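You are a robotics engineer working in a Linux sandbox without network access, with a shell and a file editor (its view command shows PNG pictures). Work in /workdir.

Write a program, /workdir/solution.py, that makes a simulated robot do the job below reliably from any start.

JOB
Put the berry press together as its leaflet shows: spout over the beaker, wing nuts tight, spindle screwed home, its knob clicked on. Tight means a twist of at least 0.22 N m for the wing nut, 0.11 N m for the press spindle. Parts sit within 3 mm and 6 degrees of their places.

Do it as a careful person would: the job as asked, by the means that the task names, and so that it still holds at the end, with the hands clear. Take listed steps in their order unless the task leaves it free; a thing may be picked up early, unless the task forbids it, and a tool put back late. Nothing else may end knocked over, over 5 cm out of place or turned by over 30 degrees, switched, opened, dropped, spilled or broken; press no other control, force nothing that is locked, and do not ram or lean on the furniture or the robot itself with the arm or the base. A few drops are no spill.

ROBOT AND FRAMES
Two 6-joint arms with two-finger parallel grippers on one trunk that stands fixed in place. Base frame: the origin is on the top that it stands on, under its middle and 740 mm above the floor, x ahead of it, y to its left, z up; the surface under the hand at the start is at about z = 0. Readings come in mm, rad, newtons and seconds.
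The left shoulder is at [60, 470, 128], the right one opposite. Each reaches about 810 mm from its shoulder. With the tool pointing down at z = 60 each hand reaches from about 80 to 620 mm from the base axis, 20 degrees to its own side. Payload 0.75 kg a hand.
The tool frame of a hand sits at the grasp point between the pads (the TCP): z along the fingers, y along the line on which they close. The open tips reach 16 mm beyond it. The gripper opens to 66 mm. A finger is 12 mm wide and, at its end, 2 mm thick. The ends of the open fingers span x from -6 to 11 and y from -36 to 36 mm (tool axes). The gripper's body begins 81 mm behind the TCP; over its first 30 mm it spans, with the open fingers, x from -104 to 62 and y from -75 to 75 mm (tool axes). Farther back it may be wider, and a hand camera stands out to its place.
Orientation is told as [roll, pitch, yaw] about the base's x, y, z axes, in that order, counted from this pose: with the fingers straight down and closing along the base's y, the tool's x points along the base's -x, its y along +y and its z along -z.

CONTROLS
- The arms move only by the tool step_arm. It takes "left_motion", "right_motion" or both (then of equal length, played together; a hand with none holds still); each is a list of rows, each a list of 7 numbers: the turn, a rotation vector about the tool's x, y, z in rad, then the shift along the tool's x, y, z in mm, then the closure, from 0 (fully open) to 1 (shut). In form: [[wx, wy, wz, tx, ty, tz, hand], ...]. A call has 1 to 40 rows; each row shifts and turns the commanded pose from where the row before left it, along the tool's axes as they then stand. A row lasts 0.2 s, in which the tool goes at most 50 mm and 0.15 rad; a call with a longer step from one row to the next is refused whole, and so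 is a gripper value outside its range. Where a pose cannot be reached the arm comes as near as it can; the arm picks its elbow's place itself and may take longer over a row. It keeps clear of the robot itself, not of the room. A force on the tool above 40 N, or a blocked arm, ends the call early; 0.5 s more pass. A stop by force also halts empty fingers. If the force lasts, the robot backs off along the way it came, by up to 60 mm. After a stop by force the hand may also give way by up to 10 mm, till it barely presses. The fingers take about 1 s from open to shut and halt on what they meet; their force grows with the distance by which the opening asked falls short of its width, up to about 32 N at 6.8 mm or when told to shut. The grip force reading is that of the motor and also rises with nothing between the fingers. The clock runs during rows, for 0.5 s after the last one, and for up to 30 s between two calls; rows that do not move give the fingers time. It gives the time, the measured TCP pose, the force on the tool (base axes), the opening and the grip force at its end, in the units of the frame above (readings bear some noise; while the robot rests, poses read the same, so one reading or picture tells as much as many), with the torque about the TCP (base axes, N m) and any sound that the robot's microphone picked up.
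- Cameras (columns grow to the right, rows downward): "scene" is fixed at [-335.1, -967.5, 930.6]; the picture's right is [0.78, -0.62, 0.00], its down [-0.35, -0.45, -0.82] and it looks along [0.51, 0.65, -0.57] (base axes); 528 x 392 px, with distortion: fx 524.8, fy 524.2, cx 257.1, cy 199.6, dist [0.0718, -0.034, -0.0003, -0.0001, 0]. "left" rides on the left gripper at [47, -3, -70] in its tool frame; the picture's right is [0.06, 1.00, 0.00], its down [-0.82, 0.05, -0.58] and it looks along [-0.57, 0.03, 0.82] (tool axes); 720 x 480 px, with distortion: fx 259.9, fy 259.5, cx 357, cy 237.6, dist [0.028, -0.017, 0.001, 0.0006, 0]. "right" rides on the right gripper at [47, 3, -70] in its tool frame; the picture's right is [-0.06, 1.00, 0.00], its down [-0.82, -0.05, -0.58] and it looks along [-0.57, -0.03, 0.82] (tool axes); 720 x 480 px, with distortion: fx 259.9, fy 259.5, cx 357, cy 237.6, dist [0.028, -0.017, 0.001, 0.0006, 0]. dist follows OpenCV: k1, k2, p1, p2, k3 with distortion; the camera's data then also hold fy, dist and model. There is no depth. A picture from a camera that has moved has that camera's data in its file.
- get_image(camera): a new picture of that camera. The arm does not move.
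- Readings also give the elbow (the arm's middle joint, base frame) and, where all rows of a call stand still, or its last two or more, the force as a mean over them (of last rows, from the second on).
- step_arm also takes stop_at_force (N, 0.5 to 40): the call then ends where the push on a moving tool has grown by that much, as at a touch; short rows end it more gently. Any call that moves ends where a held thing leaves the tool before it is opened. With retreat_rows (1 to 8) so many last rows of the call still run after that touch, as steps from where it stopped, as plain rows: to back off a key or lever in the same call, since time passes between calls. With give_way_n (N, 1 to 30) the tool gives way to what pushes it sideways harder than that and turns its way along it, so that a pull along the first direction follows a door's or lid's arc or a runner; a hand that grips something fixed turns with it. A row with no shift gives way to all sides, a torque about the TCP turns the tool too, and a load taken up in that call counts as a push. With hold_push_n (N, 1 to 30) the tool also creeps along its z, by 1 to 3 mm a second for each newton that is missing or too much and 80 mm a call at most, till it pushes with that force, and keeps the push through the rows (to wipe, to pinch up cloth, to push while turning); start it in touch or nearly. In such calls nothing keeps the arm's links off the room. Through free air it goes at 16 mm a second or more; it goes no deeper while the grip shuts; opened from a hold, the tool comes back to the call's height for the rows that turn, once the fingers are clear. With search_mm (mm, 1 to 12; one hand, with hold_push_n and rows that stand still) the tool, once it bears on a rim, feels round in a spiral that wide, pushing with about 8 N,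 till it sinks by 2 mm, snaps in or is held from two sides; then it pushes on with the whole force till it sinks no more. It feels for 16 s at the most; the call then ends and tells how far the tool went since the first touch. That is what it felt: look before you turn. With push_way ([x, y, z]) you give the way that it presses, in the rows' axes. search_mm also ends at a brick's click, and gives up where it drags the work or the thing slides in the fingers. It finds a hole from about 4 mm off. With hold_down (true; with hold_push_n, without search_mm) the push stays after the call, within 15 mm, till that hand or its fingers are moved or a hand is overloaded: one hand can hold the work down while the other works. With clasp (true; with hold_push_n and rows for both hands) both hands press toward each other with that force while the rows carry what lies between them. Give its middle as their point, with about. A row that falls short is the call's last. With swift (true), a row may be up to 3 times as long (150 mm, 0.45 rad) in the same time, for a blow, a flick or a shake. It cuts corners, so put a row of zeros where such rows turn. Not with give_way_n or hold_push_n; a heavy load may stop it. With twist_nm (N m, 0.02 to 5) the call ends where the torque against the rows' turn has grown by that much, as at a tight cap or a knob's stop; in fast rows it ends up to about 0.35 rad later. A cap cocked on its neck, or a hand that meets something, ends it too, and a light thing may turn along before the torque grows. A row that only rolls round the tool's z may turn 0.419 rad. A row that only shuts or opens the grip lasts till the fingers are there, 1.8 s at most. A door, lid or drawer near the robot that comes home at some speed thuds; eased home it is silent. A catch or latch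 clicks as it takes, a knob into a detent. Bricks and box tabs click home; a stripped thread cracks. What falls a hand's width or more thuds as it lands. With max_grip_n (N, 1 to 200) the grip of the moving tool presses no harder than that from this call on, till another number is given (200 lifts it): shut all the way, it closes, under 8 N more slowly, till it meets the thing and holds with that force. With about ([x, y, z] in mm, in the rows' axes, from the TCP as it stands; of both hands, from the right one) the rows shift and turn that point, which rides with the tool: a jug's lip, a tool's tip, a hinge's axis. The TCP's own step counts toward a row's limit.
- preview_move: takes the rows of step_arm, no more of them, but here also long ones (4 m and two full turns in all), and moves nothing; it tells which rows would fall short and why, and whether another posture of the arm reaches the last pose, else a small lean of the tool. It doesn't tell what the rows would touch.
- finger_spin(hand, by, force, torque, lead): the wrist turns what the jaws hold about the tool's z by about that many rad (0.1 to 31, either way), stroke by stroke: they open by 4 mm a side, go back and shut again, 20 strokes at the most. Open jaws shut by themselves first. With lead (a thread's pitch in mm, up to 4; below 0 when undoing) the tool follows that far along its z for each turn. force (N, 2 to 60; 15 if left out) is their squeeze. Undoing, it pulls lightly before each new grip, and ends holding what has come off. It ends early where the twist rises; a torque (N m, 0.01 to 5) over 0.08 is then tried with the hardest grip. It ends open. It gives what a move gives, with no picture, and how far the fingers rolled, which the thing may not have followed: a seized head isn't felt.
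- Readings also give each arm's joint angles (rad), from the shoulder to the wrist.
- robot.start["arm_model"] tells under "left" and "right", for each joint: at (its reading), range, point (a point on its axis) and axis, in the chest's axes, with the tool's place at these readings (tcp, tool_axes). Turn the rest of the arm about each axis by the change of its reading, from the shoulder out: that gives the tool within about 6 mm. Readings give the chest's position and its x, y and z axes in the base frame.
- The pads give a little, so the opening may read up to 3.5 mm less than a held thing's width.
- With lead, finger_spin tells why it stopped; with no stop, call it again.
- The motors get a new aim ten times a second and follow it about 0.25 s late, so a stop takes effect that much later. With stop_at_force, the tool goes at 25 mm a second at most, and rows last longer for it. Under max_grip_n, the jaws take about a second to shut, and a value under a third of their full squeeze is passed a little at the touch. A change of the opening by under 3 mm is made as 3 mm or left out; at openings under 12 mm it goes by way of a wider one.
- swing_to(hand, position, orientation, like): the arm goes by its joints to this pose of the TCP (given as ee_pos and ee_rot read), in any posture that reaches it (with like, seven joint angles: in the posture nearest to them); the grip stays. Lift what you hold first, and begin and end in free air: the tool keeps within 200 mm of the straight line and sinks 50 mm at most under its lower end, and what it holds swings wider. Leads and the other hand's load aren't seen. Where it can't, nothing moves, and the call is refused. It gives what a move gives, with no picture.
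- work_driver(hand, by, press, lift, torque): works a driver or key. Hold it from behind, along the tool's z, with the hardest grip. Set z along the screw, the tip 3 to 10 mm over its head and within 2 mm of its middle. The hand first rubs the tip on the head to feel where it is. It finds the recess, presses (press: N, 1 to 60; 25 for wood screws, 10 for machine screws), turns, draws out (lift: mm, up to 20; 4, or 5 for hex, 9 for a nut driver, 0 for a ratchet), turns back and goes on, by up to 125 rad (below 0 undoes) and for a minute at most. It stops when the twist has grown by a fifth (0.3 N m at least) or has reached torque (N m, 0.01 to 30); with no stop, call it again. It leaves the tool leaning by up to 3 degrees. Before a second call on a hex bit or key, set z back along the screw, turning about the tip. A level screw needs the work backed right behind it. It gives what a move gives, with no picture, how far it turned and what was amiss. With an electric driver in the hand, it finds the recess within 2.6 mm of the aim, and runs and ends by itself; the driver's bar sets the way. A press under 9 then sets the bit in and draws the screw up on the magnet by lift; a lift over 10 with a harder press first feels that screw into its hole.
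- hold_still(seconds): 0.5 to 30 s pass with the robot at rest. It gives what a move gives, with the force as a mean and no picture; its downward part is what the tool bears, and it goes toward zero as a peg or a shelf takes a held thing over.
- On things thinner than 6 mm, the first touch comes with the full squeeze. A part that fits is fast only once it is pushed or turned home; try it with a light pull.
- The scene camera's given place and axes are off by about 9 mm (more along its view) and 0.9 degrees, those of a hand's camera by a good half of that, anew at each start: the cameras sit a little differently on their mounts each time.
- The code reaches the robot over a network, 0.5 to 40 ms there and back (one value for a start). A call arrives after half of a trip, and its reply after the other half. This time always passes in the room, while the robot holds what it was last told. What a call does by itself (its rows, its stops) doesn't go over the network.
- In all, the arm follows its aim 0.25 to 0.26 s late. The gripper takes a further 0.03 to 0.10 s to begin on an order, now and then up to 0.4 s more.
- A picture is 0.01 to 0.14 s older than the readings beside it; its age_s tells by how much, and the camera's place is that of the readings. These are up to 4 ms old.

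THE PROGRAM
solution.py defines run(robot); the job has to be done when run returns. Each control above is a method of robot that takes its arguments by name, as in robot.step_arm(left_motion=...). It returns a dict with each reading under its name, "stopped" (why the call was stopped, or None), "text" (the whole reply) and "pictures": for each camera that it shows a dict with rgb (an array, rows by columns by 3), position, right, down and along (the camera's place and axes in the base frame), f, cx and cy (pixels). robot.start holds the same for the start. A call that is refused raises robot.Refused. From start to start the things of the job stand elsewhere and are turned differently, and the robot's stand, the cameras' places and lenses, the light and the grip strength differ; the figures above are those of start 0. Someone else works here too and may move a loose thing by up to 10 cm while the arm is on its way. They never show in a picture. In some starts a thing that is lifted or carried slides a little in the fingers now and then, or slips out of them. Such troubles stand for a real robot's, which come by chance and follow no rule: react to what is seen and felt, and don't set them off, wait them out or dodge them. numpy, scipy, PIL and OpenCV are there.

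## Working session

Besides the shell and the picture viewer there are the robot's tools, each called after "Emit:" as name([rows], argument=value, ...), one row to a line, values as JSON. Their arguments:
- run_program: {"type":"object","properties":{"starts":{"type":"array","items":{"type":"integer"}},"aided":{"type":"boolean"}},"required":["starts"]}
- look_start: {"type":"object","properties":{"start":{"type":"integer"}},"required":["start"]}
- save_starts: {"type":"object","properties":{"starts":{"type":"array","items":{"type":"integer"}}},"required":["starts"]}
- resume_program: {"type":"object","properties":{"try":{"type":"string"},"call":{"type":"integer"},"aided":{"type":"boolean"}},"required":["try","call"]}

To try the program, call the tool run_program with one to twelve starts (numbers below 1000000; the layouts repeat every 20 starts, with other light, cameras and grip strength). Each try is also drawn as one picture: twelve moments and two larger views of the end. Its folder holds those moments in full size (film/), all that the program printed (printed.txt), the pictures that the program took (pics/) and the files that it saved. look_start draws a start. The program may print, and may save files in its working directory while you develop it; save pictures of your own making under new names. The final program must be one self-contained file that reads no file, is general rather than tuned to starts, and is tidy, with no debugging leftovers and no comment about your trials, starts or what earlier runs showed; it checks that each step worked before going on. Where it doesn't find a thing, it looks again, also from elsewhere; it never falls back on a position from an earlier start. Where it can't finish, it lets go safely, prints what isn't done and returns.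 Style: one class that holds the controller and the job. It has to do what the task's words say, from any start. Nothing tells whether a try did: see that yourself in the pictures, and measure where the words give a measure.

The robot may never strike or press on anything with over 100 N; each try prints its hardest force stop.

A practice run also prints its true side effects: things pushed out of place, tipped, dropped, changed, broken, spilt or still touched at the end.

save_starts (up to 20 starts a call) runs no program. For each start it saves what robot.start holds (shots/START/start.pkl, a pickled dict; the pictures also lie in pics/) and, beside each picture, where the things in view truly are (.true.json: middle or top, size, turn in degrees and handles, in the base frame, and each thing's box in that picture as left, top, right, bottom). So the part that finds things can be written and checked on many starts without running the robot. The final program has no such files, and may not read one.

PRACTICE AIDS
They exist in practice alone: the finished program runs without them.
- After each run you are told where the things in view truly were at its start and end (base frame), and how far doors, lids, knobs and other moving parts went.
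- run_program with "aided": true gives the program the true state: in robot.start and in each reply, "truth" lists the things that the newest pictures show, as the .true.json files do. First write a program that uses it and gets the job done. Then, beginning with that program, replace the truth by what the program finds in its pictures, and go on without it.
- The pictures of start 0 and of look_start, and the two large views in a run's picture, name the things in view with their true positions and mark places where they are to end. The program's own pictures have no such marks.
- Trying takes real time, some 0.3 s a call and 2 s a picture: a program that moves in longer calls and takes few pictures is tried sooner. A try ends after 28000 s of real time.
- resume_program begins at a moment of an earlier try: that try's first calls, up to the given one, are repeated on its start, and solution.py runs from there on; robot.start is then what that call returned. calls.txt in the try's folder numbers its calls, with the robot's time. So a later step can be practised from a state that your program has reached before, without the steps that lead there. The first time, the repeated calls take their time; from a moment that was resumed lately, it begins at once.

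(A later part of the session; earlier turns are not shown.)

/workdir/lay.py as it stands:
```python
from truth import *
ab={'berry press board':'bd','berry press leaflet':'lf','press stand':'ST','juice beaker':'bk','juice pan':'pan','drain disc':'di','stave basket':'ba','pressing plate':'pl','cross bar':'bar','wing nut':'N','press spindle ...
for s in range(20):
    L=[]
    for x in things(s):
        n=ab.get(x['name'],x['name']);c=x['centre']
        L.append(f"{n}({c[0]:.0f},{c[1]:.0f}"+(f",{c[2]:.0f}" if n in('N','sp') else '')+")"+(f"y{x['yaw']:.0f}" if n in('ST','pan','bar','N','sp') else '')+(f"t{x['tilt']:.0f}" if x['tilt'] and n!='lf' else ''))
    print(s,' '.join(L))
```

```bash
cd /workdir && cat src/j_job.py
```

```text
    # ------------------------------------------------------------ taking and placing parts

    def seat_pose(self, seat):
        return pose(apply(self.things[seat.on].pose, seat.at), self.things["stand"].pose[:3, :3])

    def draw_back(self, arm, by=BACK_OFF):
        T = self.tool(arm)
        self.slide(arm, shifted(T, -by * T[:3, 2]), 8, free=False)

    def let_go(self, arm, opening):
        self.set_opening(arm, min(opening, OPEN))
        if arm.held:
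            arm.held.pose, arm.held = self.tool(arm) @ arm.held.in_hand, None
        self.draw_back(arm)

    def take(self, thing, plan):
        """Picks a part up and measures how it lies in the hand."""
        arm, opening = plan.arm, min(plan.width + 2 * PICK_PLAY, OPEN)

        def grip_pose(back):
            T = self.above_support(thing.pose @ plan.grip, opening, thing.shape, thing.pose)
            return shifted(T, -back * T[:3, 2])

        self.set_opening(arm, opening)
        self.go(arm, grip_pose(BACK_OFF))
        thing.lost = True
        thing.tried.append(self.goal(arm))
        for back, spread in ((12, doubt(2.5, 4, 4)), (0, doubt(1, 1))):
            expected = thing.pose
            self.observe(arm, thing, spread)
            if thing.score < POOR_FIT or max(np.divide(gap(expected, thing.pose), (12, 14 * DEG))) > 1:
                raise Trouble(f"the {thing.kind} is not where it was")
            self.slide(arm, grip_pose(back), 8 if back else 4)
        if self.settle(arm, 1.5, tries=2) > 4:
            raise Trouble(f"the hand does not get to the {thing.kind}")
        self.set_opening(arm, 0, KINDS[thing.kind].force)
        if self.width(arm) < EMPTY or abs(self.width(arm) - plan.width) > 4 and not plan.rough:
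            self.let_go(arm, opening)
            raise Trouble(f"the fingers missed the {thing.kind}")
        T = self.tool(arm)
        thing.in_hand, thing.base, thing.lost = inv(T) @ thing.pose, None, plan.rough
        thing.source = plan.end if plan.rough else thing.pose
        thing.in_hand[1, 3] -= apply(thing.in_hand @ plan.grip, TIPS)[1]
        arm.held, arm.plan, arm.grip, arm.usual_score, arm.misses = thing, plan, self.width(arm), thing.score, 0
        self.slide(arm, shifted(T, PICK_LIFT * Z), 8, free=False)
        if not plan.rough:
            self.track(arm)

    def track(self, arm, at_press=False):
        """Measures anew how the held part lies in the hand."""
        thing, grip = arm.held, arm.plan.grip
        held = abs(self.width(arm) - arm.grip) < 4
        if held:
            self.observe(arm, thing, doubt(1.5, 1), at_press)
        if not held or thing.score < 0.6 * arm.usual_score:
            thing.lost, thing.in_hand = True, inv(grip)
            raise Trouble(f"the {thing.kind} has slipped in the fingers")
        if KINDS[thing.kind].pick_yaws is ROUND:
            thing.in_hand = thing.in_hand @ pose(rot=turn(-turn_vector(grip @ thing.in_hand)[2] * Z))

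    def set_down(self, arm, at):
        """Puts the held part down on the table. If it is not known how it lies in the hand, it is let go just above."""
        thing = arm.held
        self.go(arm, shifted(at, PICK_LIFT * Z) @ inv(thing.in_hand))
        for height in (10, 3 * thing.lost):
            if not thing.lost:
                self.track(arm)
            self.slide(arm, shifted(self.above_support(at @ inv(thing.in_hand), arm.grip, thing.shape, at), height * Z), 5)
        self.let_go(arm, arm.plan.width + 2 * PICK_PLAY)
        if not thing.lost:
            self.observe(arm, thing, doubt(3, 3))
        thing.lost, thing.tried = thing.lost or thing.score < GOOD_FIT, []

    def set_back(self, arm):
        if arm.held:
            self.set_down(arm, arm.held.source)

    def put(self, arm, seat):
        """Lowers the held part onto its seat, watching both, and lets it go."""
        thing, plan, room = arm.held, arm.plan, self.room([arm.held])
        rot = (inv(self.seat_pose(seat)) @ plan.end)[:3, :3]

        def over_seat(height, aside=(0, 0)):
            return self.seat_pose(seat) @ pose([*aside, height], rot) @ inv(thing.in_hand)

        def offset():
            self.track(arm, at_press=True)
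            q, spare = joints_for(arm.shoulder, over_seat(0))
            if spare < 4 or self.clearance(room, arm, [q], self.hand_points(arm.grip)) < -1:
                arm.misses += 2
                raise Trouble(f"the {thing.kind} has turned too far in the fingers")
            return apply(inv(self.seat_pose(seat)), thing.pose[:3, 3])

        def aims(aside):
            for _ in range(5):
                self.slide(arm, over_seat(seat.contact + 4, aside), 6)
                miss = np.linalg.norm(offset()[:2] - aside)
                if miss < seat.play:
                    break
            return miss < 2 * seat.play

        def enters(aside):
            """Presses the part lightly on its seat's rim, and wipes it round there if it does not go in."""
            height = seat.contact - 7
            self.slide(arm, over_seat(height, aside), 3, free=False)
            if offset()[2] < seat.contact - 3.5:
                return True
            spiral = [2.5 * np.sin(a / 3) * np.array([np.cos(a), np.sin(a)]) for a in np.linspace(0, 3 * np.pi, 19)]
            self.follow(arm, [joints_for(arm.shoulder, over_seat(height, aside + by))[0] for by in spiral])
            return offset()[2] < seat.contact - 3.5

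        self.go(arm, over_seat(seat.lift), room)
        offset()
        for aside in np.array([(0, 0), (0, 0), (1.2, 0), (-0.6, 1), (-0.6, -1)]) * (-1) ** arm.misses:
            if aims(aside) and enters(aside):
                for height, enough in ((-1.5, 2), (-5, 3.8)):
                    self.slide(arm, over_seat(height), 4, free=False)
                    if offset()[2] < enough:
                        return self.let_go(arm, plan.width + 2 * PLACE_PLAY)
            self.slide(arm, over_seat(seat.contact + 10), 6, free=False)
            offset()
        arm.misses += 1
        raise Trouble(f"the {thing.kind} does not go onto its seat")

    def sits(self, arm, thing, seat):
        """Whether a picture shows a part upright in its place."""
        self.observe(arm, thing, doubt(2, 2), at_press=True)
        off = inv(self.seat_pose(seat)) @ thing.pose
        if thing.score < POOR_FIT or abs(off[2, 3]) > 4.2 or angle(off[:3, 2], Z) > 6 * DEG:
            return False
        thing.pose = self.seat_pose(seat) @ pose(off[:3, 3] * [1, 1, 0], turn(upright(off[:3, 2], Z)) @ off[:3, :3])
        self.observe(arm, thing, doubt(0.05, 1, 2, 0.3), at_press=True)
        return np.linalg.norm(apply(inv(self.seat_pose(seat)), thing.pose[:3, 3])[:2]) < seat.within

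    def confirm_seat(self, arm, thing, seat):
        """Checks that a part that was let go sits in its place, if need be also from above. From then on
        it belongs to the stand."""
        placed = thing.pose
        if not self.sits(arm, thing, seat):
            thing.pose, above = placed, apply(self.seat_pose(seat), (thing.shape.high[2] + 30) * Z)
            above[2] = max(above[2], self.things["stand"].pose[2, 3] + SHOULDER)
            arm, rot = self.reach_down(above, 0)
            self.set_opening(arm, OPEN)
            self.go(arm, pose(above, rot))
            if not self.sits(arm, thing, seat):
                thing.lost = thing.score < FAIR_FIT
                raise Trouble(f"the {thing.kind} does not sit in its place")
        thing.base, thing.seat, self.clicked = self.things["stand"], seat, False

    def fetch(self, seat):
        """Picks up the loose part that is easiest to bring to a seat. Returns the arm that holds it."""
        loose = [thing for thing in self.things.values() if thing.kind == seat.kind and not thing.base]
        for thing in loose:
            if thing.pose is None or thing.lost:
                self.locate(thing)
        plans = [(plan, thing) for thing in loose if (plan := self.plan_for(thing, seat))]
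        if not plans:
            loose[0].lost, loose[0].tried = True, []
            raise Trouble(f"no grip takes the {seat.kind} to its seat")
        plan, thing = min(plans, key=lambda item: item[0].cost)
        self.take(thing, plan)
        return plan.arm

    def mount(self, seat):
        """Brings a part of the right kind onto a seat."""
        for _ in range(6):
            arm = next((arm for arm in self.arms if arm.held), None) or self.fetch(seat)
            if not arm.plan.halfway:
                break
            self.set_down(arm, arm.plan.end)
        else:
            raise Trouble(f"no grip takes the {seat.kind} to its seat")
        thing = arm.held
        self.put(arm, seat)
        self.confirm_seat(arm, thing, seat)
        return thing

    # ------------------------------------------------------------ screwing and pressing

    def reach_down(self, point, behind):
        """The nearer arm, and its most upright tool orientation with the TCP a distance behind a point."""
        arm = min(self.arms, key=lambda arm: np.linalg.norm(arm.shoulder - point))
        out = unit((point - arm.shoulder) * [1, 1, 0])
        for lean in np.arange(0, 31) * DEG:
            y, z = np.cross(Z, out), np.sin(lean) * out - np.cos(lean) * Z
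            rot = np.c_[np.cross(y, z), y, z]
            if joints_for(arm.shoulder, pose(point - (behind + 28) * z, rot))[1] > 8:
                return arm, rot
        raise Trouble("the press is out of reach")

    def wrench(self, arm, torque):
        """Rolls on in small steps until the twist at rest has reached a torque. Returns whether it has."""
        for to in np.arange(arm.goal[5], min(arm.goal[5] + 45 * DEG, JOINT_HIGH[5]), 4 * DEG)[1:]:
            self.roll(arm, to, rest=2)
            if self.twist(arm) > torque:
                return True
            if gap(self.tool(arm), self.goal(arm))[0] > 6:
                break
        return False

    def height_on_stand(self, arm, part, yaw=0.1):
        """Measures how far a part has been screwed down."""
        self.observe(arm, part, doubt(0.2, 0.25, yaw, 1.5), at_press=True)
        if part.score < POOR_FIT / 2:
            part.base, part.lost = None, True
            raise Trouble(f"the {part.kind} has come off")
        return apply(inv(self.things["stand"].pose), part.pose[:3, 3])[2]

    def tighten_nut(self, nut):
        """Drives the wings round with the half-open fingers as with a fork, half a turn at a stroke."""
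        arm, rot = self.reach_down(apply(nut.pose, WINGS * Z), 11)

        def behind_wings():
            x, y, _ = nut.pose[:3, 1] @ rot
            return wrap(np.arctan2(-x, y) + 0.45 + 0.9, np.pi) - 0.9

        def fork(back=0):
            return pose(apply(nut.pose, WINGS * Z) - (11 + back) * rot[:, 2], rot @ turn(behind_wings() * Z))

        self.set_opening(arm, 54)
        self.go(arm, fork(28))
        self.height_on_stand(arm, nut, 15)
        for _ in range(9):
            self.hold_at(arm, fork())
            for _ in range(4):
                snug = self.roll(arm, 2.35, 0.25, opening=24, max_grip_n=15, twist_nm=0.1) or self.twist(arm) > 0.2
                tight = snug and self.wrench(arm, NUT_TWIST)
                y = self.tool(arm)[:3, 1]
                nut.pose = pose(nut.pose[:3, 3], turn((np.arctan2(y[1], y[0]) - 33 * DEG) * Z))
                self.roll(arm, behind_wings(), opening=54, max_grip_n=200)
                if snug:
                    break
            if self.height_on_stand(arm, nut, 15) < NUT_HOME + 3 and tight:
                return self.draw_back(arm, 28)
        raise Trouble("the wing nut does not tighten")

    def screw_spindle(self, spindle):
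        """Turns the spindle by its collar, a third of a turn at a stroke, until it is home and tight."""
        arm, rot = self.reach_down(apply(spindle.pose, COLLAR * Z), 8)

        def grip(roll, back=0):
            return pose(apply(spindle.pose, (COLLAR - 1) * Z) - (8 + back) * rot[:, 2], rot @ turn(roll * Z))

        def screws_down():
            for _ in range(3):
                snug = self.roll(arm, 1.1, 0.2, opening=0, max_grip_n=10, twist_nm=0.12) or self.twist(arm) > 0.18
                if self.width(arm) < 24:
                    raise Trouble("the fingers missed the spindle")
                self.roll(arm, -0.4 if snug else -1.1, opening=44, max_grip_n=200)
                if snug:
                    return True
            return False

        self.set_opening(arm, 44)
        self.go(arm, grip(-1.1, 28))
        self.height_on_stand(arm, spindle)
        snug = tight = False
        for _ in range(14):
            self.hold_at(arm, grip(-0.4 if snug else -1.1))
            if snug:
                self.set_opening(arm, 0, 20)
                snug = tight = self.wrench(arm, SPINDLE_TWIST)
                self.set_opening(arm, 44)
            else:
                snug, tight = screws_down(), False
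            if self.height_on_stand(arm, spindle) < SPINDLE_HOME + 3.5 and tight:
                return self.draw_back(arm, 28)
        raise Trouble("the spindle does not screw home")

    def click_knob(self, knob):
        """Presses on the knob with the shut fingers, harder and harder, until it clicks."""
        arm, rot = self.reach_down(apply(knob.pose, KNOB_TOP * Z), 16)

        def above(height):
            return pose(apply(knob.pose, (KNOB_TOP + height) * Z), rot) @ pose(-TIPS)

        self.set_opening(arm, OPEN)
        self.go(arm, above(20))
        self.height_on_stand(arm, knob)
        self.set_opening(arm, 0, 20)
        self.slide(arm, above(5), 4)
        self.settle(arm, 1.5)
        for push in (14, 22, 30):
            self.play(arm, [], rest=14, hold_push_n=push, push_way=(-Z @ rot).tolist())
            if self.clicked:
                break
        self.sync(arm)
        self.slide(arm, above(22), 6, free=False)
        if not self.clicked:
            raise Trouble("the knob did not click")

    # ------------------------------------------------------------ the job

    def back_out(self, arm):
        """Moves a hand that is near something to where it has more room."""
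        room, hand, T = self.room([arm.held]), self.hand_points(self.width(arm), arm.held), self.tool(arm)
        if self.clearance(room, arm, [self.joints(arm)], hand) < 2 * ROUTE_MARGIN:
            ways = [Z] if arm.held else [-T[:3, 2], Z]
            moves = [(joints_for(arm.shoulder, shifted(T, far * way)), far * way) for way in ways for far in (40, 20)]
            moves = [(self.clearance(room, arm, self.sweep(arm, self.joints(arm), q)[1:], hand), by) for (q, spare), by in moves if spare > 0]
            if moves:
                self.slide(arm, shifted(T, max(moves, key=lambda move: move[0])[1]), 8, free=False)

    def recover(self):
        """Clears the hands after a mishap and looks for what has been lost."""
        for arm in self.arms:
            if arm.held and self.width(arm) < EMPTY:
                thing, arm.held = arm.held, None
                below = (self.tool(arm) @ thing.in_hand)[:3, 3] * [1, 1, 0]
                thing.lost = np.linalg.norm((below - arm.plan.end[:3, 3])[:2]) > 12
                thing.pose = resting(thing.shape, thing.source[:3, :3], below + BOARD_TOP * Z) if thing.lost else arm.plan.end
            self.back_out(arm)
            if arm.held and (arm.held.lost or arm.misses > 1):
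                self.set_back(arm)
        for thing in self.things.values():
            if thing.lost:
                self.locate(thing)

    def persist(self, step, subject):
        """Does a step, trying again after mishaps."""
        for attempt in range(ATTEMPTS):
            try:
                if attempt:
                    self.recover()
                return step(subject)
            except Trouble as trouble:
                print(f"The {subject.kind} needs another try: {trouble}")
        raise Trouble(f"the {subject.kind} could not be fitted")

    def clear_away(self, thing):
        """Moves a part that lies so close to the stand that it could not be taken in its turn."""
        arm = next((arm for arm in self.arms if arm.held), None)
        if arm is None and (plan := self.plan_early(thing)):
            self.take(thing, plan)
            arm = plan.arm
        if arm:
            self.set_down(arm, arm.plan.end)

    def assemble(self, seat):
        """Does one step of the leaflet."""
        part = next((thing for thing in self.things.values() if thing.base and thing.seat is seat), None)
        part = part or self.mount(seat)
        fasten = dict(nut=self.tighten_nut, spindle=self.screw_spindle, knob=self.click_knob).get(seat.kind)
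        if fasten:
            fasten(part)

    def run(self):
        steps = list(SEATS)
        try:
            self.take_stock()
            for thing in self.things.values():
                if thing.pose is None and (thing.kind in KINDS or thing.kind == "stand"):
                    self.persist(self.locate, thing)
            for thing in self.things.values():
                if thing.kind in KINDS and gap(thing.pose, self.things["stand"].pose)[0] < 220:
                    self.persist(self.clear_away, thing)
            while steps:
                self.persist(self.assemble, steps[0])
                steps.pop(0)
        except Trouble as trouble:
            print(f"Stopped, as {trouble}. Not done:", ", ".join(seat.kind for seat in steps))
        self.withdraw()

    def withdraw(self):
        """Leaves the hands empty and clear of everything."""
        for arm, action in product(self.arms, (self.back_out, self.set_back, self.park)):
            try:
                action(arm)
            except Trouble as trouble:
                print(f"The {arm.name} arm could not withdraw as planned: {trouble}")


def run(robot):
    PressJob(robot).run()
```

```bash
cd /workdir && cat dev.py replay.py t30.py t42.py t44.py; python3 lay.py
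```

```text
# ======== development harness
import pickle,os,sys,time,traceback,builtins
np.set_printoptions(precision=1,suppress=True,linewidth=200)
LOG=open('log.txt','a');OBS=open('obs.pkl','ab')
def P(*a): builtins.print(*a,file=LOG,flush=True)
def print(*a): P('!!',*a);builtins.print(*a)
TN={'board':'board','leaflet':'leaflet','stand':'press stand','beaker':'beaker','pan':'pan','disc':'disc','basket':'basket','plate':'plate','bar':'cross bar','nut':'wing nut','spindle':'press spindle','knob':'knob','block':'block'}
class Proxy:
    def __init__(s,robot,n=0): s.r=robot;s.start=robot.start;s.Refused=robot.Refused;s.n=n;s.truth=robot.start.get('truth');s.f=open('replies.txt','a')
    def __getattr__(s,k):
        def f(**a):
            r=getattr(s.r,k)(**a);s.n+=1
            if k=='get_image': s.truth=r.get('truth')
            h=a.get('hand') or ('left' if 'left_motion' in a else 'right')
            d={x:(len(y) if x.endswith('motion') else y) for x,y in a.items() if x not in('position','orientation','like')}
            extra=[l for l in r['text'].split('\n') if not l.startswith(('left','right','chest','time_s'))] if k!='get_image' else ''
            builtins.print(s.n,k,d,r.get('time_s'),r.get(h+'_ee_pos'),r.get(h+'_ee_rot'),'F',r.get(h+'_ft_force'),'T',r.get(h+'_wrist_torque'),'w',r.get(h+'_width'),r.get(h+'_gripper_force'),extra,file=s.f,flush=True)
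            extra=[l for l in extra if not l.startswith(('truth','picture','stops so far'))]
            if extra: P('  #',s.n,str(extra)[:160])
            return r
        return f
def draw(job,view,things):
    im=view.rgb[...,::-1].copy()
    for th in things:
        if th.pose is None: continue
        e=job.edges_of(view,th,3)
        if not len(e.local): continue
        for x,a in zip(e.pixels,edge_equations(view,e,th.pose,1)[2]): cv2.circle(im,(int(x[0]*16),int(x[1]*16)),12,(0,255,0) if a>.4 else (255,0,255),-1,cv2.LINE_AA,4)
    return im
def centre(th): return apply(th.pose,{'stand':[0,-30,99.5],'pan':[0,-15,10.5],'knob':[0,0,11.5]}.get(th.kind,th.shape.middle))
class Dev(PressJob):
    def true(s,th):
        T=[t for t in s.robot.truth or [] if t['name'].endswith(TN[th.kind])]
        return min(T,key=lambda t:np.linalg.norm(centre(th)-t['centre'])) if T else None
    def snapshot(s):
        d={k:v for k,v in vars(s).items() if k not in('robot','shapes','matches','reading')}
        d['reading']={k:v for k,v in s.reading.items() if k not in('pictures','truth','arm_model')}
        for t in s.things.values(): t.shape=None
        b=pickle.dumps(d)
        for t in s.things.values(): t.shape=s.shapes[t.kind]
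        return b
    def observe(s,arm,th,spread,at_press=False):
        before=s.snapshot();t0=time.time()
        try: v=super().observe(arm,th,spread,at_press)
        finally: pickle.dump((s.robot.n,before,arm.name,th.name,spread,at_press,s.robot.truth),OBS);OBS.flush()
        st=s.things['stand'];f=sys._getframe(1)
        who=f.f_code.co_name+('<'+f.f_back.f_code.co_name if f.f_code.co_name in('offset','height_on_stand') else '')
        line=f"{s.robot.n} t{s.reading['time_s']:.0f} {arm.name[0]} {who} {th.name} sc {th.score:.2f}/{th.evidence:.0f} w{s.width(arm):.1f}"
        t=s.true(th)
        if at_press:
            D=inv(s.seat_pose(s.seat))@th.pose;line+=f" off {D[:3,3]} tilt {angle(D[:3,2],Z)/DEG:.1f} yaw {np.arctan2(D[1,0],D[0,0])/DEG:.0f} | st {st.score:.2f}/{st.evidence:.0f}"
            u=s.true(st)
            if t and u: line+=f" err {(centre(th)-centre(st)-np.subtract(t['centre'],u['centre']))@st.pose[:3,:3]} tilt {t['tilt']}"
        else:
            line+=f" at {centre(th)} tilt {angle(th.pose[:3,2],Z)/DEG:.1f}"
            if t: line+=f" err {centre(th)-t['centre']} tilt {t['tilt']}"
        if arm.held: D=arm.plan.grip@th.in_hand;line+=f" slid {np.linalg.norm(apply(th.in_hand,th.shape.middle)-apply(inv(arm.plan.grip),th.shape.middle)):.1f}mm {gap(D,pose())[1]/DEG:.1f}deg"
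        P(line+f' {time.time()-t0:.1f}s');cv2.imwrite(f'o{s.robot.n:04d}.jpg',draw(s,v,[th]+[p for p in s.things.values() if at_press and (p.base or p is st)]),[1,88]);return v
    def find(s,th,views,*a):
        t=time.time();r=super().find(th,views,*a);P('find',th.name,f'{r:.2f} {time.time()-t:.0f}s',None if th.pose is None else (centre(th),round(angle(th.pose[:3,2],Z)/DEG)));return r
    def take(s,th,p):
        P('plan',p.arm.name,f'cost {p.cost:.2f} w {p.width} pick lean {angle((th.pose@p.grip)[:3,2],-Z)/DEG:.0f} place lean {angle((p.end@p.grip)[:3,2],-Z)/DEG:.0f} halfway {p.halfway}');return super().take(th,p)
    def roll(s,arm,to,*a,**k):
        q=s.joints(arm)[5];r=super().roll(arm,to,*a,**k)
        if k.get('twist_nm') or k.get('rest'): P(f'   roll {int(r)} {q/DEG:.0f}->{s.joints(arm)[5]/DEG:.0f}/{to/DEG:.0f} w {s.width(arm)} tw {s.twist(arm):.2f} err',s.tool(arm)[:3,3]-s.goal(arm)[:3,3])
        return r
    seat=SEATS[0]
    def persist(s,step,subject):
        if step.__name__=='assemble': s.seat=subject;s.save([x is subject for x in SEATS].index(True))
        return super().persist(step,subject)
    def save(s,tag):
        pickle.dump((s.robot.n,pickle.loads(s.snapshot())),open(f'state_{tag}.pkl','wb'))
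        P('== state',tag,s.seat.kind,'call',s.robot.n,'real',round(time.time()-T0))
T0=time.time()
def run(robot):
    try:
        if not RESUME: return Dev(Proxy(robot)).run()
        n,d=pickle.load(open(f'/workdir/runs/{RESUME[0]}/state_{RESUME[1]}.pkl','rb'));job=Dev.__new__(Dev);vars(job).update(d);job.robot=Proxy(robot,n);job.shapes=make_shapes();job.reading=robot.start;job.matches=[]
        for t in job.things.values():
            t.shape=job.shapes[t.kind]
            if t.base: t.seat=next(x for x in SEATS if x.kind==t.kind and (x.at==t.seat.at).all())
        for a in job.arms: job.sync(a)
        for seat in SEATS[RESUME[1]:RESUME[2]]: job.persist(job.assemble,seat)
        job.withdraw()
    except Exception: P(traceback.format_exc());raise
    finally: P('real',round(time.time()-T0))
"""Offline replay of observes from a dev run."""
import pickle,json,glob,sys,os,re,time,numpy as np,cv2
from lib import *
np.set_printoptions(precision=1,suppress=True,linewidth=220)
TN={'board':'board','leaflet':'leaflet','stand':'press stand','beaker':'beaker','pan':'pan','disc':'disc','basket':'basket','plate':'plate','bar':'cross bar','nut':'wing nut','spindle':'press spindle','knob':'knob','block':'block'}
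def stream(run):
    f=open(f'runs/{run}/obs.pkl','rb')
    while True:
        try: yield pickle.load(f)
        except EOFError: return
_pics={}
def picture(run,n):
    if run not in _pics:
        calls=[int(l.split()[0]) for l in open(f'runs/{run}/replies.txt') if l.split()[1]=='get_image']
        files=sorted(glob.glob(f'runs/{run}/pics/*.json'));files=[f for f in files if 'true' not in f]
        files=files[len(files)-len(calls):];_pics[run]=dict(zip(calls,files))
    f=_pics[run][n];p=json.load(open(f));p['rgb']=cv2.imread(f[:-5]+'.png')[...,::-1].copy();return p
SH=None
class Fake:
    def __init__(s,p): s.p=p
    def get_image(s,camera): return {'pictures':{camera:s.p}}
def restore(run,rec,cls=PressJob):
    global SH
    SH=SH or make_shapes()
    n,snap,an,tn,spread,ap,truth=rec
    job=cls.__new__(cls);vars(job).update(pickle.loads(snap));job.shapes=SH;job.matches=[];job.robot=Fake(picture(run,n))
    for t in job.things.values(): t.shape=SH[t.kind]
    return job,[a for a in job.arms if a.name==an][0],job.things[tn]
def centre(th): return apply(th.pose,{'stand':[0,-30,99.5],'pan':[0,-15,10.5],'knob':[0,0,11.5]}.get(th.kind,th.shape.middle))
def true(th,truth):
    T=[t for t in truth or [] if t['name'].endswith(TN[th.kind])]
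    return min(T,key=lambda t:np.linalg.norm(centre(th)-t['centre'])) if T else None
def who(run): return {int(l.split()[0]):l.split()[3] for l in open(f'runs/{run}/log.txt') if re.match(r'\d+ t\d+ ',l)}
def draw(job,view,things,zoom=1):
    im=cv2.resize(view.rgb[...,::-1],None,fx=zoom,fy=zoom,interpolation=cv2.INTER_CUBIC)
    for th in things:
        if th.pose is None: continue
        e=job.edges_of(view,th,3)
        if not len(e.local): continue
        for x,a in zip((e.pixels+.5)*zoom-.5,edge_equations(view,e,th.pose,1)[2]): cv2.circle(im,(int(x[0]*16),int(x[1]*16)),14,(0,255,0) if a>.4 else (255,0,255),-1,cv2.LINE_AA,4)
    return im
# planner on the found layouts
import os;os.environ['OMP_NUM_THREADS']='1'
from dev0 import *
import sys
def one(s):
    start=pickle.load(open(f'/workdir/shots/{s}/start.pkl','rb'));job=PressJob(Record(start=start));F=pickle.load(open(f'cal/found{s}.pkl','rb'));out=[];t0=time.time()
    for n,T in F.items(): job.things['other nut' if n=='nut2' else n].pose=T
    for t in job.things.values():
        if t.kind in KINDS and gap(t.pose,job.things['stand'].pose)[0]<220 and (p:=job.plan_early(t)):
            out.append(f"EARLY{'-ROUGH'*p.rough} {t.name} {p.arm.name[0]}{p.cost:.1f}/w{p.width}/{angle((t.pose@p.grip)[:3,2],-Z)/DEG:.0f}/{angle((p.end@p.grip)[:3,2],-Z)/DEG:.0f}=>({p.end[0,3]:.0f},{p.end[1,3]:.0f},t{angle(p.end[:3,2],Z)/DEG:.0f})");t.pose=p.end
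    out.append(f'[{time.time()-t0:.0f}s]')
    for seat in SEATS:
        loose=[t for t in job.things.values() if t.kind==seat.kind and not t.base]
        plans=[(job.plan_for(t,seat),t) for t in loose];ok=[p for p in plans if p[0]]
        if ok:
            p,t=min(ok,key=lambda i:i[0].cost);out.append(f"{seat.kind[:3]} {p.arm.name[0]}{p.cost:.1f}/{angle((t.pose@p.grip)[:3,2],-Z)/DEG:.0f}/{angle((p.end@p.grip)[:3,2],-Z)/DEG:.0f}"+'w'*(p.width==11)+'ROUGH'*p.rough+f"s{min(joints_for(p.arm.shoulder,T@p.grip)[1] for T in (t.pose,p.end)):.0f}")
            if p.halfway:
                t.pose=p.end;p=job.plan_for(t,seat);out.append(f"=>({t.pose[0,3]:.0f},{t.pose[1,3]:.0f},t{angle(t.pose[:3,2],Z)/DEG:.0f}) {p.arm.name[0]}{p.cost:.1f}/{angle((t.pose@p.grip)[:3,2],-Z)/DEG:.0f}/{angle((p.end@p.grip)[:3,2],-Z)/DEG:.0f}{'H'*p.halfway}")
        else: t=loose[0];out.append(f'**{seat.kind} NONE**')
        t.pose=job.seat_pose(seat);t.base=job.things['stand']
        if seat.kind=='nut': t.pose=shifted(t.pose,-7*Z)
        if seat.kind=='spindle': t.pose=shifted(t.pose,-12.5*Z)
    return f'{s} {time.time()-t0:.0f}s '+' '.join(out)
if __name__=='__main__':
    from multiprocessing import Pool
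    with Pool(2) as p:
        for r in p.imap(one,[int(a) for a in sys.argv[1:]] or range(20)): print(r,flush=True)
from replay import *
run='025_start20'
for rec in stream(run):
  if rec[0] not in (66,83): continue
  job,arm,th=restore(run,rec);job.observe(arm,th,rec[4],rec[5]);print(th.pose.round(2).tolist())
  room=job.room([th]);out=[]
  for way in KINDS['nut'].grips:
    across=th.pose[:3,:3]@way.across
    for yaw,lean,side in product(ROUND,range(-60,61,10),(-20,-10,0,10,20)):
        rot=turn(yaw*Z)@turn(side*DEG*X)@turn(lean*DEG*Y)@DOWN
        skew=np.arccos(abs(rot[:,1]@across))/DEG
        if skew>40: continue
        T=pose(apply(th.pose,way.at)+4*rot[:,2],rot)@pose(-TIPS)
        for arm in job.arms:
            st=[joints_for(arm.shoulder,S) for S in (T,shifted(T,40*Z),shifted(T,-45*T[:3,2]))]
            c=np.mean([reach_cost(*x) for x in st])
            if c>9: continue
            for op in (28,38,48,58):
                if distance_to(th.shape,apply(inv(th.pose)@T,job.finger_points(op))).min()>3: break
            cl=job.clearance(room,arm,[x[0] for x in st],job.hand_points(op))
            if cl>1: out.append((round(skew),way.width,arm.name,round(yaw/DEG),lean,side,op,round(cl),round(c,1)))
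  for w in (11,40,16.4): print(w,sorted(o for o in out if o[1]==w)[:7])
import os;os.environ['OMP_NUM_THREADS']='1'
from dev0 import *
import sys
def cal(s):
    start,data,truth=pickle.load(open(sorted(glob.glob(f'/workdir/runs/*_start{s}/survey.pkl'))[-1],'rb'))
    job=PressJob(Record(start=start));n=len(data)//2;views=[]
    for i,d in enumerate(data):
        if i%n not in [0,1,4,5,6,7,8,9,10]: continue
        rgb=cv2.imdecode(d['rgb'],1);K=d['K'];v=new_view(dict(rgb=rgb,f=K[0,0],fy=K[1,1],cx=K[0,2],cy=K[1,2],dist=d['dist']),arm=job.arms[d['arm']=='right'],read=d['read'],noise=np.zeros(6),opening=d['opening']);views.append(v)
    A,N,M=pickle.load(open(f'/workdir/cal/{s}.pkl','rb'))
    for a,x in zip(job.arms,A): a.offsets,a.mount,_=x
    for v,n in zip(views,N): v.noise=n;job.locate_view(v)
    F=pickle.load(open(f'cal/found{s}.pkl','rb'))
    for n,T in F.items(): job.things['other nut' if n=='nut2' else n].pose=T
    job.mask(views,job.things['board'],0);job.balance_colours(views)
    T=[]
    for t in truth+true_things(s):
        if t['name'] in NAMES and not any(u['name']==t['name'] and np.linalg.norm(np.subtract(u['centre'],t['centre']))<10 for u in T): T.append(t)
    return job,views,T
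if __name__=='__main__':
    from replay import draw
    job,views,T=cal(13);th=job.things['spindle'];print(th.pose[:3,3],job.things['leaflet'].pose[:3,3]);t=[t for t in T if 'press spindle' in t['name']][0];print(t)
    th.pose=None;job.mask(views,th,12);print(job.likely_spots(th,views,12))
    r=job.find(th,views);print(r,th.score,apply(th.pose,th.shape.middle))
    th.pose=true_pose(t,job.shapes);job.mask(views,th,12);r=job.rate(th,views);print(r,th.score,apply(th.pose,th.shape.middle))
    ims=[]
    for v in job.best_views(views,np.array(t['centre']),6):
        u,w=project(v,[t['centre']])[0][0].astype(int);im=cv2.copyMakeBorder(draw(job,v,[]),80,80,80,80,0)[w:w+160,u:u+160];ims.append(cv2.resize(im,None,fx=2,fy=2))
    cv2.imwrite('v/a.png',np.hstack(ims))
0 bd(347,-73) lf(614,246) bar(325,-308)y-90 di(256,135) bk(240,273) pan(407,122)y-90 sp(349,249,21)y-83t80 ST(342,-73)y-90 pl(479,-420) bl(441,239) kn(232,-306) ba(422,-258) N(505,-19,11)y-161t72 N(205,-89,17)y126t90
1 bd(332,-14) lf(610,280) bar(319,-250)y-88 di(209,161) bk(259,326) pan(385,183)y-88 sp(415,301,58)y-88 ST(327,-14)y-88 pl(454,-325) bl(415,301) kn(238,-346) ba(414,-196) N(200,-145,17)y97t90 N(204,-239,17)y118t90
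2 lf(607,225) bar(322,-381)y-88t5 di(194,101) bk(172,334)t16 pan(381,171)y-88 sp(327,328,19)y107t71 ST(235,-65)y2t1 pl(454,-312) bl(412,289) kn(198,-357) ba(409,-208) N(272,-242,17)y84t90 N(274,-321,17)y84t90
3 bd(280,26) lf(559,336) bar(257,-209)y-90 di(148,197) bk(208,386)t22 pan(341,221)y-90 sp(302,333,21)y157t80 ST(275,26)y-90 pl(440,-309)t13 bl(376,338) kn(159,-266) ba(354,-159) N(139,-69,17)y104t90 N(184,-210,17)y8t90
4 lf(615,274) bar(318,-255)y-90 di(181,327)t12 bk(298,338)t24 pan(400,175)y-90 sp(377,280,21)y61t80 ST(335,-20)y-90 pl(409,-379)t15 bl(435,292) kn(185,-366)t17 ba(473,-213) N(183,-257,9)y60t90 N(259,-315,17)y4t90
5 bd(340,80) lf(610,380) bar(318,-155)y-90 di(214,337) bk(229,444)t17 pan(393,283)y-84 sp(353,379,21)y131t80 ST(335,80)y-90 pl(412,-251) bl(435,392) kn(178,-260)t14 ba(448,-106) N(179,174,11)y125 N(230,-186,17)y-167t90
6 bd(327,61) lf(595,412) bar(344,-236)y-82 di(244,222) bk(235,398) pan(384,256)y-89 sp(185,221,19)y117t98 ST(322,60)y-89 pl(434,-235) bl(417,374) kn(205,-259) ba(440,-119) N(193,-169,17)y-105t90 N(252,-194,17)y-159t90
7 bd(288,22) lf(562,357) bar(261,-213)y-91 di(149,193) bk(300,353) pan(353,215)y-91 sp(390,332,58)y-91 ST(283,22)y-91 pl(414,-285) bl(390,332) kn(182,-276) ba(359,-165) N(145,-68,17)y-171t90 N(411,14,17)y-92t90
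8 bd(331,35) lf(608,368) bar(337,-324)y98t5 di(235,226) bk(294,396)t20 pan(388,231)y-89 sp(379,368,20)y84t75 ST(326,35)y-89 pl(302,-138) bl(421,349) kn(196,-275) ba(410,-148) N(393,-277,17)y-94t90 N(210,-180,17)y-54t90
9 bd(316,-1) lf(615,267) bar(276,-234)y-94 di(187,201) bk(280,328) pan(391,189)y-94 sp(188,301,19)y172t71 ST(308,-6)y84 pl(453,-342)t12 bl(435,303) kn(363,-351) ba(393,-218) N(219,-242,17)y0t90 N(470,-117,9)y96t132
10 bd(342,-88) lf(619,269) bar(308,-414)y-86 di(256,101) bk(248,246) pan(400,107)y-90 sp(202,174,21)y-155t80 ST(337,-88)y-90 pl(413,-398) bl(435,224) kn(191,-388)t19 ba(419,-273) N(197,-151,17)y98t90 N(202,-313,17)y93t90
11 bd(333,141) lf(610,430) bar(306,-94)y-91 di(214,314) bk(265,419) pan(398,334)y-91 sp(372,466,21)y117t78 ST(328,141)y-91 pl(432,-205) bl(435,451) kn(197,-200) ba(404,-46) N(168,174,11)y89 N(468,39,17)y80t90
12 bd(333,80) lf(618,370) bar(318,-156)y-88 di(243,267) bk(235,364) pan(387,276)y-88 sp(324,420,21)y140t80 ST(328,79)y-88 pl(493,101)t14 bl(419,394) kn(180,-182)t15 ba(413,-103) N(252,-103,17)y-145t90 N(205,1,17)y84t90
13 bd(329,34) bar(303,-290)y113 di(185,215) bk(260,378) pan(389,229)y-90 sp(395,489,13)y141t80 ST(262,37)y87 pl(423,-255) bl(424,345) kn(197,-291) ba(465,-144) N(468,42,17)y-86t90 N(340,-113,17)y-117t90
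14 lf(620,222) bar(291,-346)y-91 di(215,80) bk(182,183)t19 pan(403,109)y-91 sp(389,257,19)y87t71 ST(335,-85)y-91 pl(466,-420) bl(440,225) kn(222,-425) ba(399,-276) N(359,-384,17)y25t90 N(200,-331,17)y147t90
15 bd(340,80) lf(615,373) bar(298,-165)y-89 di(248,249) bk(198,410) pan(400,275)y-90 sp(357,393,21)y43t80 ST(335,80)y-90 pl(506,-264)t11 bl(435,392) kn(181,-128)t15 ba(415,-105) N(180,120,11)y-144t117 N(206,-225,17)y177t90
16 bd(339,77) lf(611,367) bar(309,-212)y-73 di(501,35)t11 bk(176,168)t22 pan(341,273)y105 sp(476,159,21)y81t78 ST(334,77)y-88 pl(494,-236) bl(424,392) kn(182,-94)t14 ba(436,-103) N(225,-159,17)y15t90 N(200,-235,17)y-83t90
17 bd(333,27) lf(605,312) bar(308,-208)y-91 di(208,195) bk(179,309)t25 pan(396,221)y-91 sp(472,321,24)y83t89 ST(328,27)y-91 pl(434,-333)t15 bl(432,338) kn(199,-317) ba(406,-159) N(184,-215,17)y-171t90 N(255,-241,17)y-112t90
18 bd(280,-35) lf(560,280) bar(270,-345)y-88 di(136,148) bk(173,299) pan(332,163)y-88 sp(298,277,21)y-104t80 ST(275,-35)y-88 pl(427,-335) bl(362,281) kn(246,-192) ba(363,-216) N(324,-300,17)y65t90 N(152,-149,17)y-76t90
19 bd(281,-23) lf(564,269) bar(149,-252)y145 di(137,163) bk(205,303) pan(336,173)y-89 sp(430,13,15)y-168t90 ST(276,-24)y-89 pl(404,-324) bl(368,291) kn(194,-380)t19 ba(361,-206) N(143,-110,17)y111t90 N(315,-295,17)y63t90
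```

```bash
cd /workdir && ls runs | tail -12; for s in 27 20; do echo "--- $s"; grep -v "^find" runs/025_start$s/log.txt | grep -n "plan\|!!\|== state\|#" | cut -c1-170 | tail -45; done
```

```text
021_start3
022_start1
022_start2
022_start3
022_start6
023_start6
024_start24
024_start25
025_start20
025_start25
025_start27
025_start33
--- 27
1:plan right cost 5.73 w 40 pick lean 21 place lean 70 halfway True
8:plan left cost 7.54 w 40 pick lean 3 place lean 0 halfway True
15:== state 0 beaker call 85 real 554
16:plan left cost 0.03 w 50 pick lean 1 place lean 1 halfway False
30:== state 1 pan call 114 real 624
31:plan left cost 0.04 w 7.8 pick lean 6 place lean 5 halfway False
41:== state 2 disc call 135 real 678
42:plan left cost 0.00 w 22 pick lean 2 place lean 1 halfway False
53:== state 3 basket call 158 real 733
54:plan right cost 0.06 w 5.4 pick lean 5 place lean 5 halfway False
58:  # 171 ['stopped in row 6 (right hand): the held thing left the tool; the commanded pose is now the measured one']
59:!! The basket needs another try: the right arm was stopped: stopped in row 6 (right hand): the held thing left the tool; the commanded pose is now the measured one
60:plan right cost 0.07 w 5.4 pick lean 5 place lean 5 halfway False
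75:== state 4 plate call 253 real 1022
76:plan right cost 0.20 w 23.6 pick lean 15 place lean 15 halfway False
86:== state 5 bar call 274 real 1075
87:plan right cost 0.36 w 29.6 pick lean 20 place lean 20 halfway False
97:== state 6 nut call 295 real 1126
98:plan left cost 0.58 w 16.4 pick lean 25 place lean 25 halfway False
125:  # 359 ['stopped in row 11 (left hand): the torque grew by the amount asked; the commanded pose is now the measured one']
133:== state 7 nut call 368 real 1441
134:plan left cost 3.11 w 40 pick lean 28 place lean 60 halfway True
141:plan right cost 0.17 w 16.4 pick lean 5 place lean 5 halfway False
142:!! The nut needs another try: no free way for the left arm
143:plan right cost 0.17 w 16.4 pick lean 5 place lean 5 halfway False
144:!! The nut needs another try: no free way for the left arm
145:plan right cost 0.17 w 16.4 pick lean 5 place lean 5 halfway False
146:!! The nut needs another try: no free way for the left arm
147:plan right cost 0.17 w 16.4 pick lean 5 place lean 5 halfway False
148:!! The nut needs another try: no free way for the left arm
149:plan right cost 0.17 w 16.4 pick lean 5 place lean 5 halfway False
153:!! The nut needs another try: the stand is not where it was
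--- 20
1:plan right cost 6.75 w 40 pick lean 14 place lean 10 halfway True
8:plan right cost 15.05 w 32.0 pick lean 30 place lean 30 halfway True
11:!! The nut needs another try: the fingers missed the nut
12:plan left cost 14.35 w 32.0 pick lean 30 place lean 30 halfway True
15:  # 90 ['stopped in row 4 (left hand): the held thing left the tool; the commanded pose is now the measured one']
16:!! The nut needs another try: the left arm was stopped: stopped in row 4 (left hand): the held thing left the tool; the commanded pose is now the measured one
17:== state 0 beaker call 101 real 647
18:plan left cost 0.27 w 50 pick lean 15 place lean 15 halfway False
31:== state 1 pan call 129 real 721
32:plan left cost 1.25 w 7.8 pick lean 35 place lean 35 halfway False
42:== state 2 disc call 152 real 792
43:plan right cost 0.63 w 22 pick lean 25 place lean 25 halfway False
54:== state 3 basket call 181 real 887
55:plan right cost 0.00 w 5.4 pick lean 0 place lean 0 halfway False
73:== state 4 plate call 220 real 1009
74:plan right cost 0.03 w 23.6 pick lean 5 place lean 5 halfway False
86:== state 5 bar call 245 real 1071
87:plan right cost 0.15 w 29.6 pick lean 10 place lean 10 halfway False
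98:== state 6 nut call 268 real 1137
99:plan right cost 3.92 w 40 pick lean 31 place lean 60 halfway True
106:plan right cost 0.63 w 16.4 pick lean 25 place lean 25 halfway False
134:  # 356 ['stopped in row 6 (left hand): the torque grew by the amount asked; the commanded pose is now the measured one']
141:== state 7 nut call 364 real 1578
142:!! The nut needs another try: no grip takes the nut to its seat
143:!! The nut needs another try: no grip takes the nut to its seat
144:!! The nut needs another try: no grip takes the nut to its seat
145:!! The nut needs another try: no grip takes the nut to its seat
146:!! The nut needs another try: no grip takes the nut to its seat
147:!! The nut needs another try: no grip takes the nut to its seat
148:!! The nut needs another try: no grip takes the nut to its seat
149:!! Stopped, as the nut could not be fitted. Not done: nut, spindle, knob
```

```bash
cd /workdir && grep "^find" runs/025_start25/log.txt | cut -c1-150; grep -n "!!\|plan" runs/025_start25/log.txt | cut -c1-150; grep "^find" runs/025_start33/log.txt | cut -c1-150 | tail -3;  grep -B3 -A6 '!!' runs/025_start33/log.txt | cut -c1-170
```

```text
find board 0.57 23s (array([339.7,  80.5,   1.9]), 1)
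find leaflet 0.57 15s (array([608.2, 381. , 131. ]), 1)
find stand 0.50 25s (array([335.1,  79.8, 107. ]), 0)
find bar 0.69 16s (array([ 318.1, -154.5,   18.6]), 0)
find basket 0.62 5s (array([ 447.8, -105. ,   41.7]), 1)
find beaker 0.58 4s (array([226.9, 443.3,  26.2]), 18)
find block 0.60 9s (array([433.6, 392.3,  22.6]), 2)
find disc 0.69 4s (array([212.6, 336.2,  20.7]), 1)
find pan 0.55 30s (array([391.9, 283.5,  18.3]), 0)
find plate 0.62 5s (array([ 412.4, -250.5,   38.6]), 0)
find knob 0.47 4s (array([ 179. , -259.9,   17.4]), 7)
find nut 0.62 23s (array([ 229.9, -185.8,   16.1]), 84)
find other nut 0.53 30s (array([178.2, 172.6,  10.7]), 1)
find spindle 0.43 97s (array([516.5, 213.5,   5.1]), 96)
find spindle 0.41 35s (array([ 559.5, -371.6,   35.3]), 89)
find spindle 0.34 18s (array([ 388.5, -226.7,   17.8]), 97)
find spindle 0.31 28s (array([ 205.1, -197.2,   15.4]), 73)
find spindle 0.38 63s (array([355.9, 377.6,  21.7]), 81)
16:plan left cost 0.13 w 50 pick lean 18 place lean 5 halfway False
31:plan left cost 0.03 w 7.8 pick lean 5 place lean 5 halfway False
42:plan left cost 0.00 w 22 pick lean 1 place lean 0 halfway False
53:plan right cost 0.94 w 5.4 pick lean 20 place lean 20 halfway False
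66:plan right cost 0.94 w 23.6 pick lean 30 place lean 30 halfway False
80:plan right cost 1.25 w 29.6 pick lean 40 place lean 40 halfway False
95:plan left cost 1.56 w 40 pick lean 2 place lean 0 halfway True
102:plan left cost 0.36 w 16.4 pick lean 2 place lean 0 halfway False
125:!! The nut needs another try: the left arm was stopped: stopped in row 17 (left hand): the held thing left the tool; the commanded pose is now the
136:plan left cost 2.99 w 40 pick lean 39 place lean 45 halfway True
143:plan left cost 0.98 w 16.4 pick lean 20 place lean 20 halfway False
181:!! The spindle needs another try: no grip takes the spindle to its seat
183:plan right cost 2.28 w 29 pick lean 1 place lean 10 halfway True
185:!! The spindle needs another try: the spindle is not where it was
187:plan right cost 2.30 w 29 pick lean 37 place lean 60 halfway False
189:!! The spindle needs another try: the spindle is not where it was
192:plan left cost 1.55 w 29 pick lean 24 place lean 60 halfway False
232:plan right cost 1.08 w 56 pick lean 31 place lean 45 halfway False
find other nut 0.59 18s (array([ 343.6, -113.3,   19.7]), 86)
find spindle 0.52 107s (array([401.2, 484.9,  16.4]), 81)
find plate 0.52 2s (array([ 390. , -223.2,   41.3]), 1)
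== state 4 plate call 157 real 728
plan right cost 0.14 w 23.6 pick lean 15 place lean 15 halfway False
160 t328 r take plate sc 0.06/266 w39.6 at [ 423.3 -259.2   45.7] tilt 2.1 err [ 40.3 -36.2   5.7] tilt 0 1.2s
!! The plate needs another try: the plate is not where it was
find plate 0.52 2s (array([ 390. , -223.2,   41.3]), 1)
plan right cost 0.14 w 23.6 pick lean 14 place lean 15 halfway False
173 t360 r take plate sc 0.61/250 w39.6 at [ 390.  -223.6   42. ] tilt 1.0 err [ 7.  -0.6  2. ] tilt 0 1.0s
175 t362 r take plate sc 0.55/296 w39.6 at [ 390.1 -223.3   41.7] tilt 1.1 err [ 7.1 -0.3  1.7] tilt 0 1.1s
179 t368 r track plate sc 0.56/282 w22.8 at [ 389.6 -224.3   83. ] tilt 0.8 err [ 6.6 -1.3  2. ] tilt 0 slid 0.9mm 2.1deg 0.9s
181 t375 r track plate sc 0.54/282 w22.8 off [-1.2  1.8 59.5] tilt 0.4 yaw -74 | st 0.61/194 err [-0.1 -0.6  1.1] tilt 1 slid 1.1mm 2.5deg 1.6s
```

```bash
cd /workdir && sed -n '133,156p' <(grep -v "^find" runs/025_start27/log.txt) | cut -c1-150; awk '$1>=376 && $1<=400' runs/025_start27/replies.txt | sed "s/'left_motion'/L/; s/'right_motion'/R/; s/\['truth.*//" | cut -c1-170; ls runs/025_start27/film | head -20
```

```text
== state 7 nut call 368 real 1441
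plan left cost 3.11 w 40 pick lean 28 place lean 60 halfway True
371 t872 l take other nut sc 0.64/100 w57.0 at [209.  295.9  17.4] tilt 91.6 err [-6.   1.9  0.4] tilt 90 0.8s
373 t874 l take other nut sc 0.62/123 w57.0 at [209.6 295.7  17.8] tilt 91.7 err [-5.4  1.7  0.8] tilt 90 1.0s
379 t883 l track other nut sc 0.61/128 w38.4 at [203.6 299.   52.3] tilt 90.8 err [-6.4  2.   0.3] tilt 89 slid 3.1mm 6.9deg 1.0s
382 t901 l track other nut sc 0.70/127 w38.1 at [ 325.7 -212.8   57.6] tilt 4.9 err [1.7 1.2 5.6] tilt 5 slid 3.0mm 11.5deg 1.1s
384 t903 l track other nut sc 0.70/133 w38.1 at [ 327.1 -215.9   34. ] tilt 0.7 err [1.1 1.1 6. ] tilt 1 slid 2.9mm 12.0deg 1.1s
388 t908 l set_down other nut sc 0.74/90 w56.0 at [ 329.4 -217.    25.6] tilt 0.1 err [2.4 0.  5.6] tilt 0 1.1s
plan right cost 0.17 w 16.4 pick lean 5 place lean 5 halfway False
!! The nut needs another try: no free way for the left arm
plan right cost 0.17 w 16.4 pick lean 5 place lean 5 halfway False
!! The nut needs another try: no free way for the left arm
plan right cost 0.17 w 16.4 pick lean 5 place lean 5 halfway False
!! The nut needs another try: no free way for the left arm
plan right cost 0.17 w 16.4 pick lean 5 place lean 5 halfway False
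!! The nut needs another try: no free way for the left arm
plan right cost 0.17 w 16.4 pick lean 5 place lean 5 halfway False
401 t978 r take other nut sc 0.64/95 w32.6 at [ 329.5 -213.6   21.5] tilt 1.1 err [2.5 3.4 1.5] tilt 0 0.9s
403 t980 r take other nut sc 0.62/126 w32.6 at [ 329.  -214.1   22.4] tilt 0.6 err [2.  2.9 2.4] tilt 0 1.2s
407 t986 r track other nut sc 0.64/124 w15.4 at [ 329.7 -214.3   62.4] tilt 0.3 err [1.7 2.7 2.4] tilt 0 slid 0.6mm 0.6deg 0.8s
!! The nut needs another try: the stand is not where it was
Traceback (most recent call last):
  File "solution.py", line 1888, in run
    if not RESUME: return Dev(Proxy(robot)).run()
376 step_arm {L: 3} 878.5 [207.9, 274.8, 19.8] [0.094, 0.502, -1.525] F [-0.8, -6.2, 21.0] T [0.35, 0.72, 0.27] w 57.0 0.4 []
377 step_arm {L: 4, 'max_grip_n': 25} 880.4 [200.9, 275.4, 19.1] [0.079, 0.504, -1.543] F [-7.1, -2.4, 22.4] T [0.28, 0.69, 0.15] w 38.4 22.5 []
378 step_arm {L: 8} 882.6 [203.1, 276.0, 53.7] [0.085, 0.496, -1.532] F [0.9, -0.6, -4.7] T [-0.15, -0.04, -0.03] w 38.4 22.0 []
379 get_image {'camera': 'left'} None None None F None T None w None None 
380 step_arm {L: 40} 896.9 [155.5, -238.5, 334.5] [-1.229, -1.211, -0.122] F [0.3, 7.7, -0.8] T [-0.16, -0.04, -0.08] w 38.1 20.5 []
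381 step_arm {L: 16} 900.7 [302.9, -216.1, 69.3] [-0.346, -1.012, -0.555] F [-0.3, 4.0, 1.8] T [-0.08, 0.03, -0.06] w 38.1 20.7 []
382 get_image {'camera': 'left'} None None None F None T None w None None 
383 step_arm {L: 8} 903.2 [304.1, -217.2, 44.2] [-0.503, -0.984, -0.407] F [1.0, -0.3, 1.5] T [0.08, 0.01, 0.17] w 38.1 20.0 []
384 get_image {'camera': 'left'} None None None F None T None w None None 
385 step_arm {L: 5} 905.1 [306.0, -217.9, 36.6] [-0.494, -0.982, -0.466] F [-1.3, 2.3, 6.6] T [0.18, -0.01, 0.18] w 38.1 20.2 []
386 step_arm {L: 2, 'max_grip_n': 200} 906.2 [305.9, -217.4, 34.3] [-0.492, -0.985, -0.469] F [0.1, -1.9, 4.0] T [0.12, -0.09, 0.16] w 56.0 0.0 []
387 step_arm {L: 8} 908.4 [267.4, -189.8, 40.7] [-0.459, -0.96, -0.538] F [6.3, -29.4, -16.4] T [-0.35, 0.21, -0.74] w 56.0 0.1 []
388 get_image {'camera': 'left'} None None None F None T None w None None 
389 step_arm {R: 2, 'max_grip_n': 200} 912.2 [263.8, -418.2, 322.0] [0.202, 0.153, 0.119] F [-0.9, 0.6, -0.9] T [0.04, -0.03, 0.0] w 32.6 0.0 []
390 step_arm {L: 5} 919.1 [267.4, -190.8, 62.9] [-0.478, -0.965, -0.513] F [0.4, -3.7, -3.5] T [0.02, 0.01, 0.06] w 56.0 0.0 []
391 step_arm {R: 2, 'max_grip_n': 200} 923.6 [263.9, -418.2, 322.2] [0.202, 0.153, 0.119] F [0.4, -0.1, 0.6] T [0.04, -0.04, 0.02] w 32.6 0.1 []
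392 step_arm {L: 5} 930.6 [268.4, -191.8, 87.8] [-0.49, -0.976, -0.499] F [1.5, -0.2, -4.1] T [-0.08, 0.06, -0.14] w 56.0 0.1 []
393 step_arm {R: 2, 'max_grip_n': 200} 935.1 [263.9, -418.2, 322.3] [0.202, 0.153, 0.119] F [-0.5, 0.7, -0.4] T [0.03, 0.03, 0.01] w 32.6 0.1 []
394 step_arm {L: 5} 942.7 [249.7, -182.5, 98.4] [-0.49, -0.978, -0.518] F [0.3, -12.1, -6.4] T [0.12, -0.08, -0.05] w 56.0 0.0 []
395 step_arm {R: 2, 'max_grip_n': 200} 947.1 [263.9, -418.2, 322.3] [0.201, 0.154, 0.119] F [0.4, -0.6, -0.2] T [0.03, 0.02, 0.01] w 32.6 0.1 []
396 step_arm {L: 7} 954.5 [230.8, -152.0, 118.3] [-0.499, -0.97, -0.511] F [1.3, -7.7, -3.5] T [-0.06, 0.1, -0.14] w 56.0 0.1 []
397 step_arm {R: 2, 'max_grip_n': 200} 959.0 [263.9, -418.2, 322.3] [0.201, 0.154, 0.119] F [-1.0, 0.4, 0.3] T [0.01, -0.02, 0.03] w 32.6 0.1 []
398 step_arm {L: 40} 970.8 [415.3, 298.1, 373.5] [-0.26, -0.227, 0.134] F [3.9, -2.0, 1.9] T [-0.04, -0.15, 0.02] w 56.0 0.0 []
399 step_arm {L: 14} 974.1 [283.4, 414.5, 316.9] [-0.133, 0.098, 0.016] F [3.5, -0.4, 3.2] T [-0.04, 0.2, -0.02] w 56.0 0.0 []
400 step_arm {R: 14} 977.5 [324.6, -227.5, 74.6] [0.05, -0.056, 0.791] F [-0.2, 0.1, 3.2] T [0.0, 0.14, -0.05] w 32.6 0.1 []
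00_0s.png
01_24s.png
02_66s.png
03_92s.png
04_156s.png
05_254s.png
06_318s.png
07_442s.png
08_549s.png
09_687s.png
10_947s.png
11_1020s.png
```

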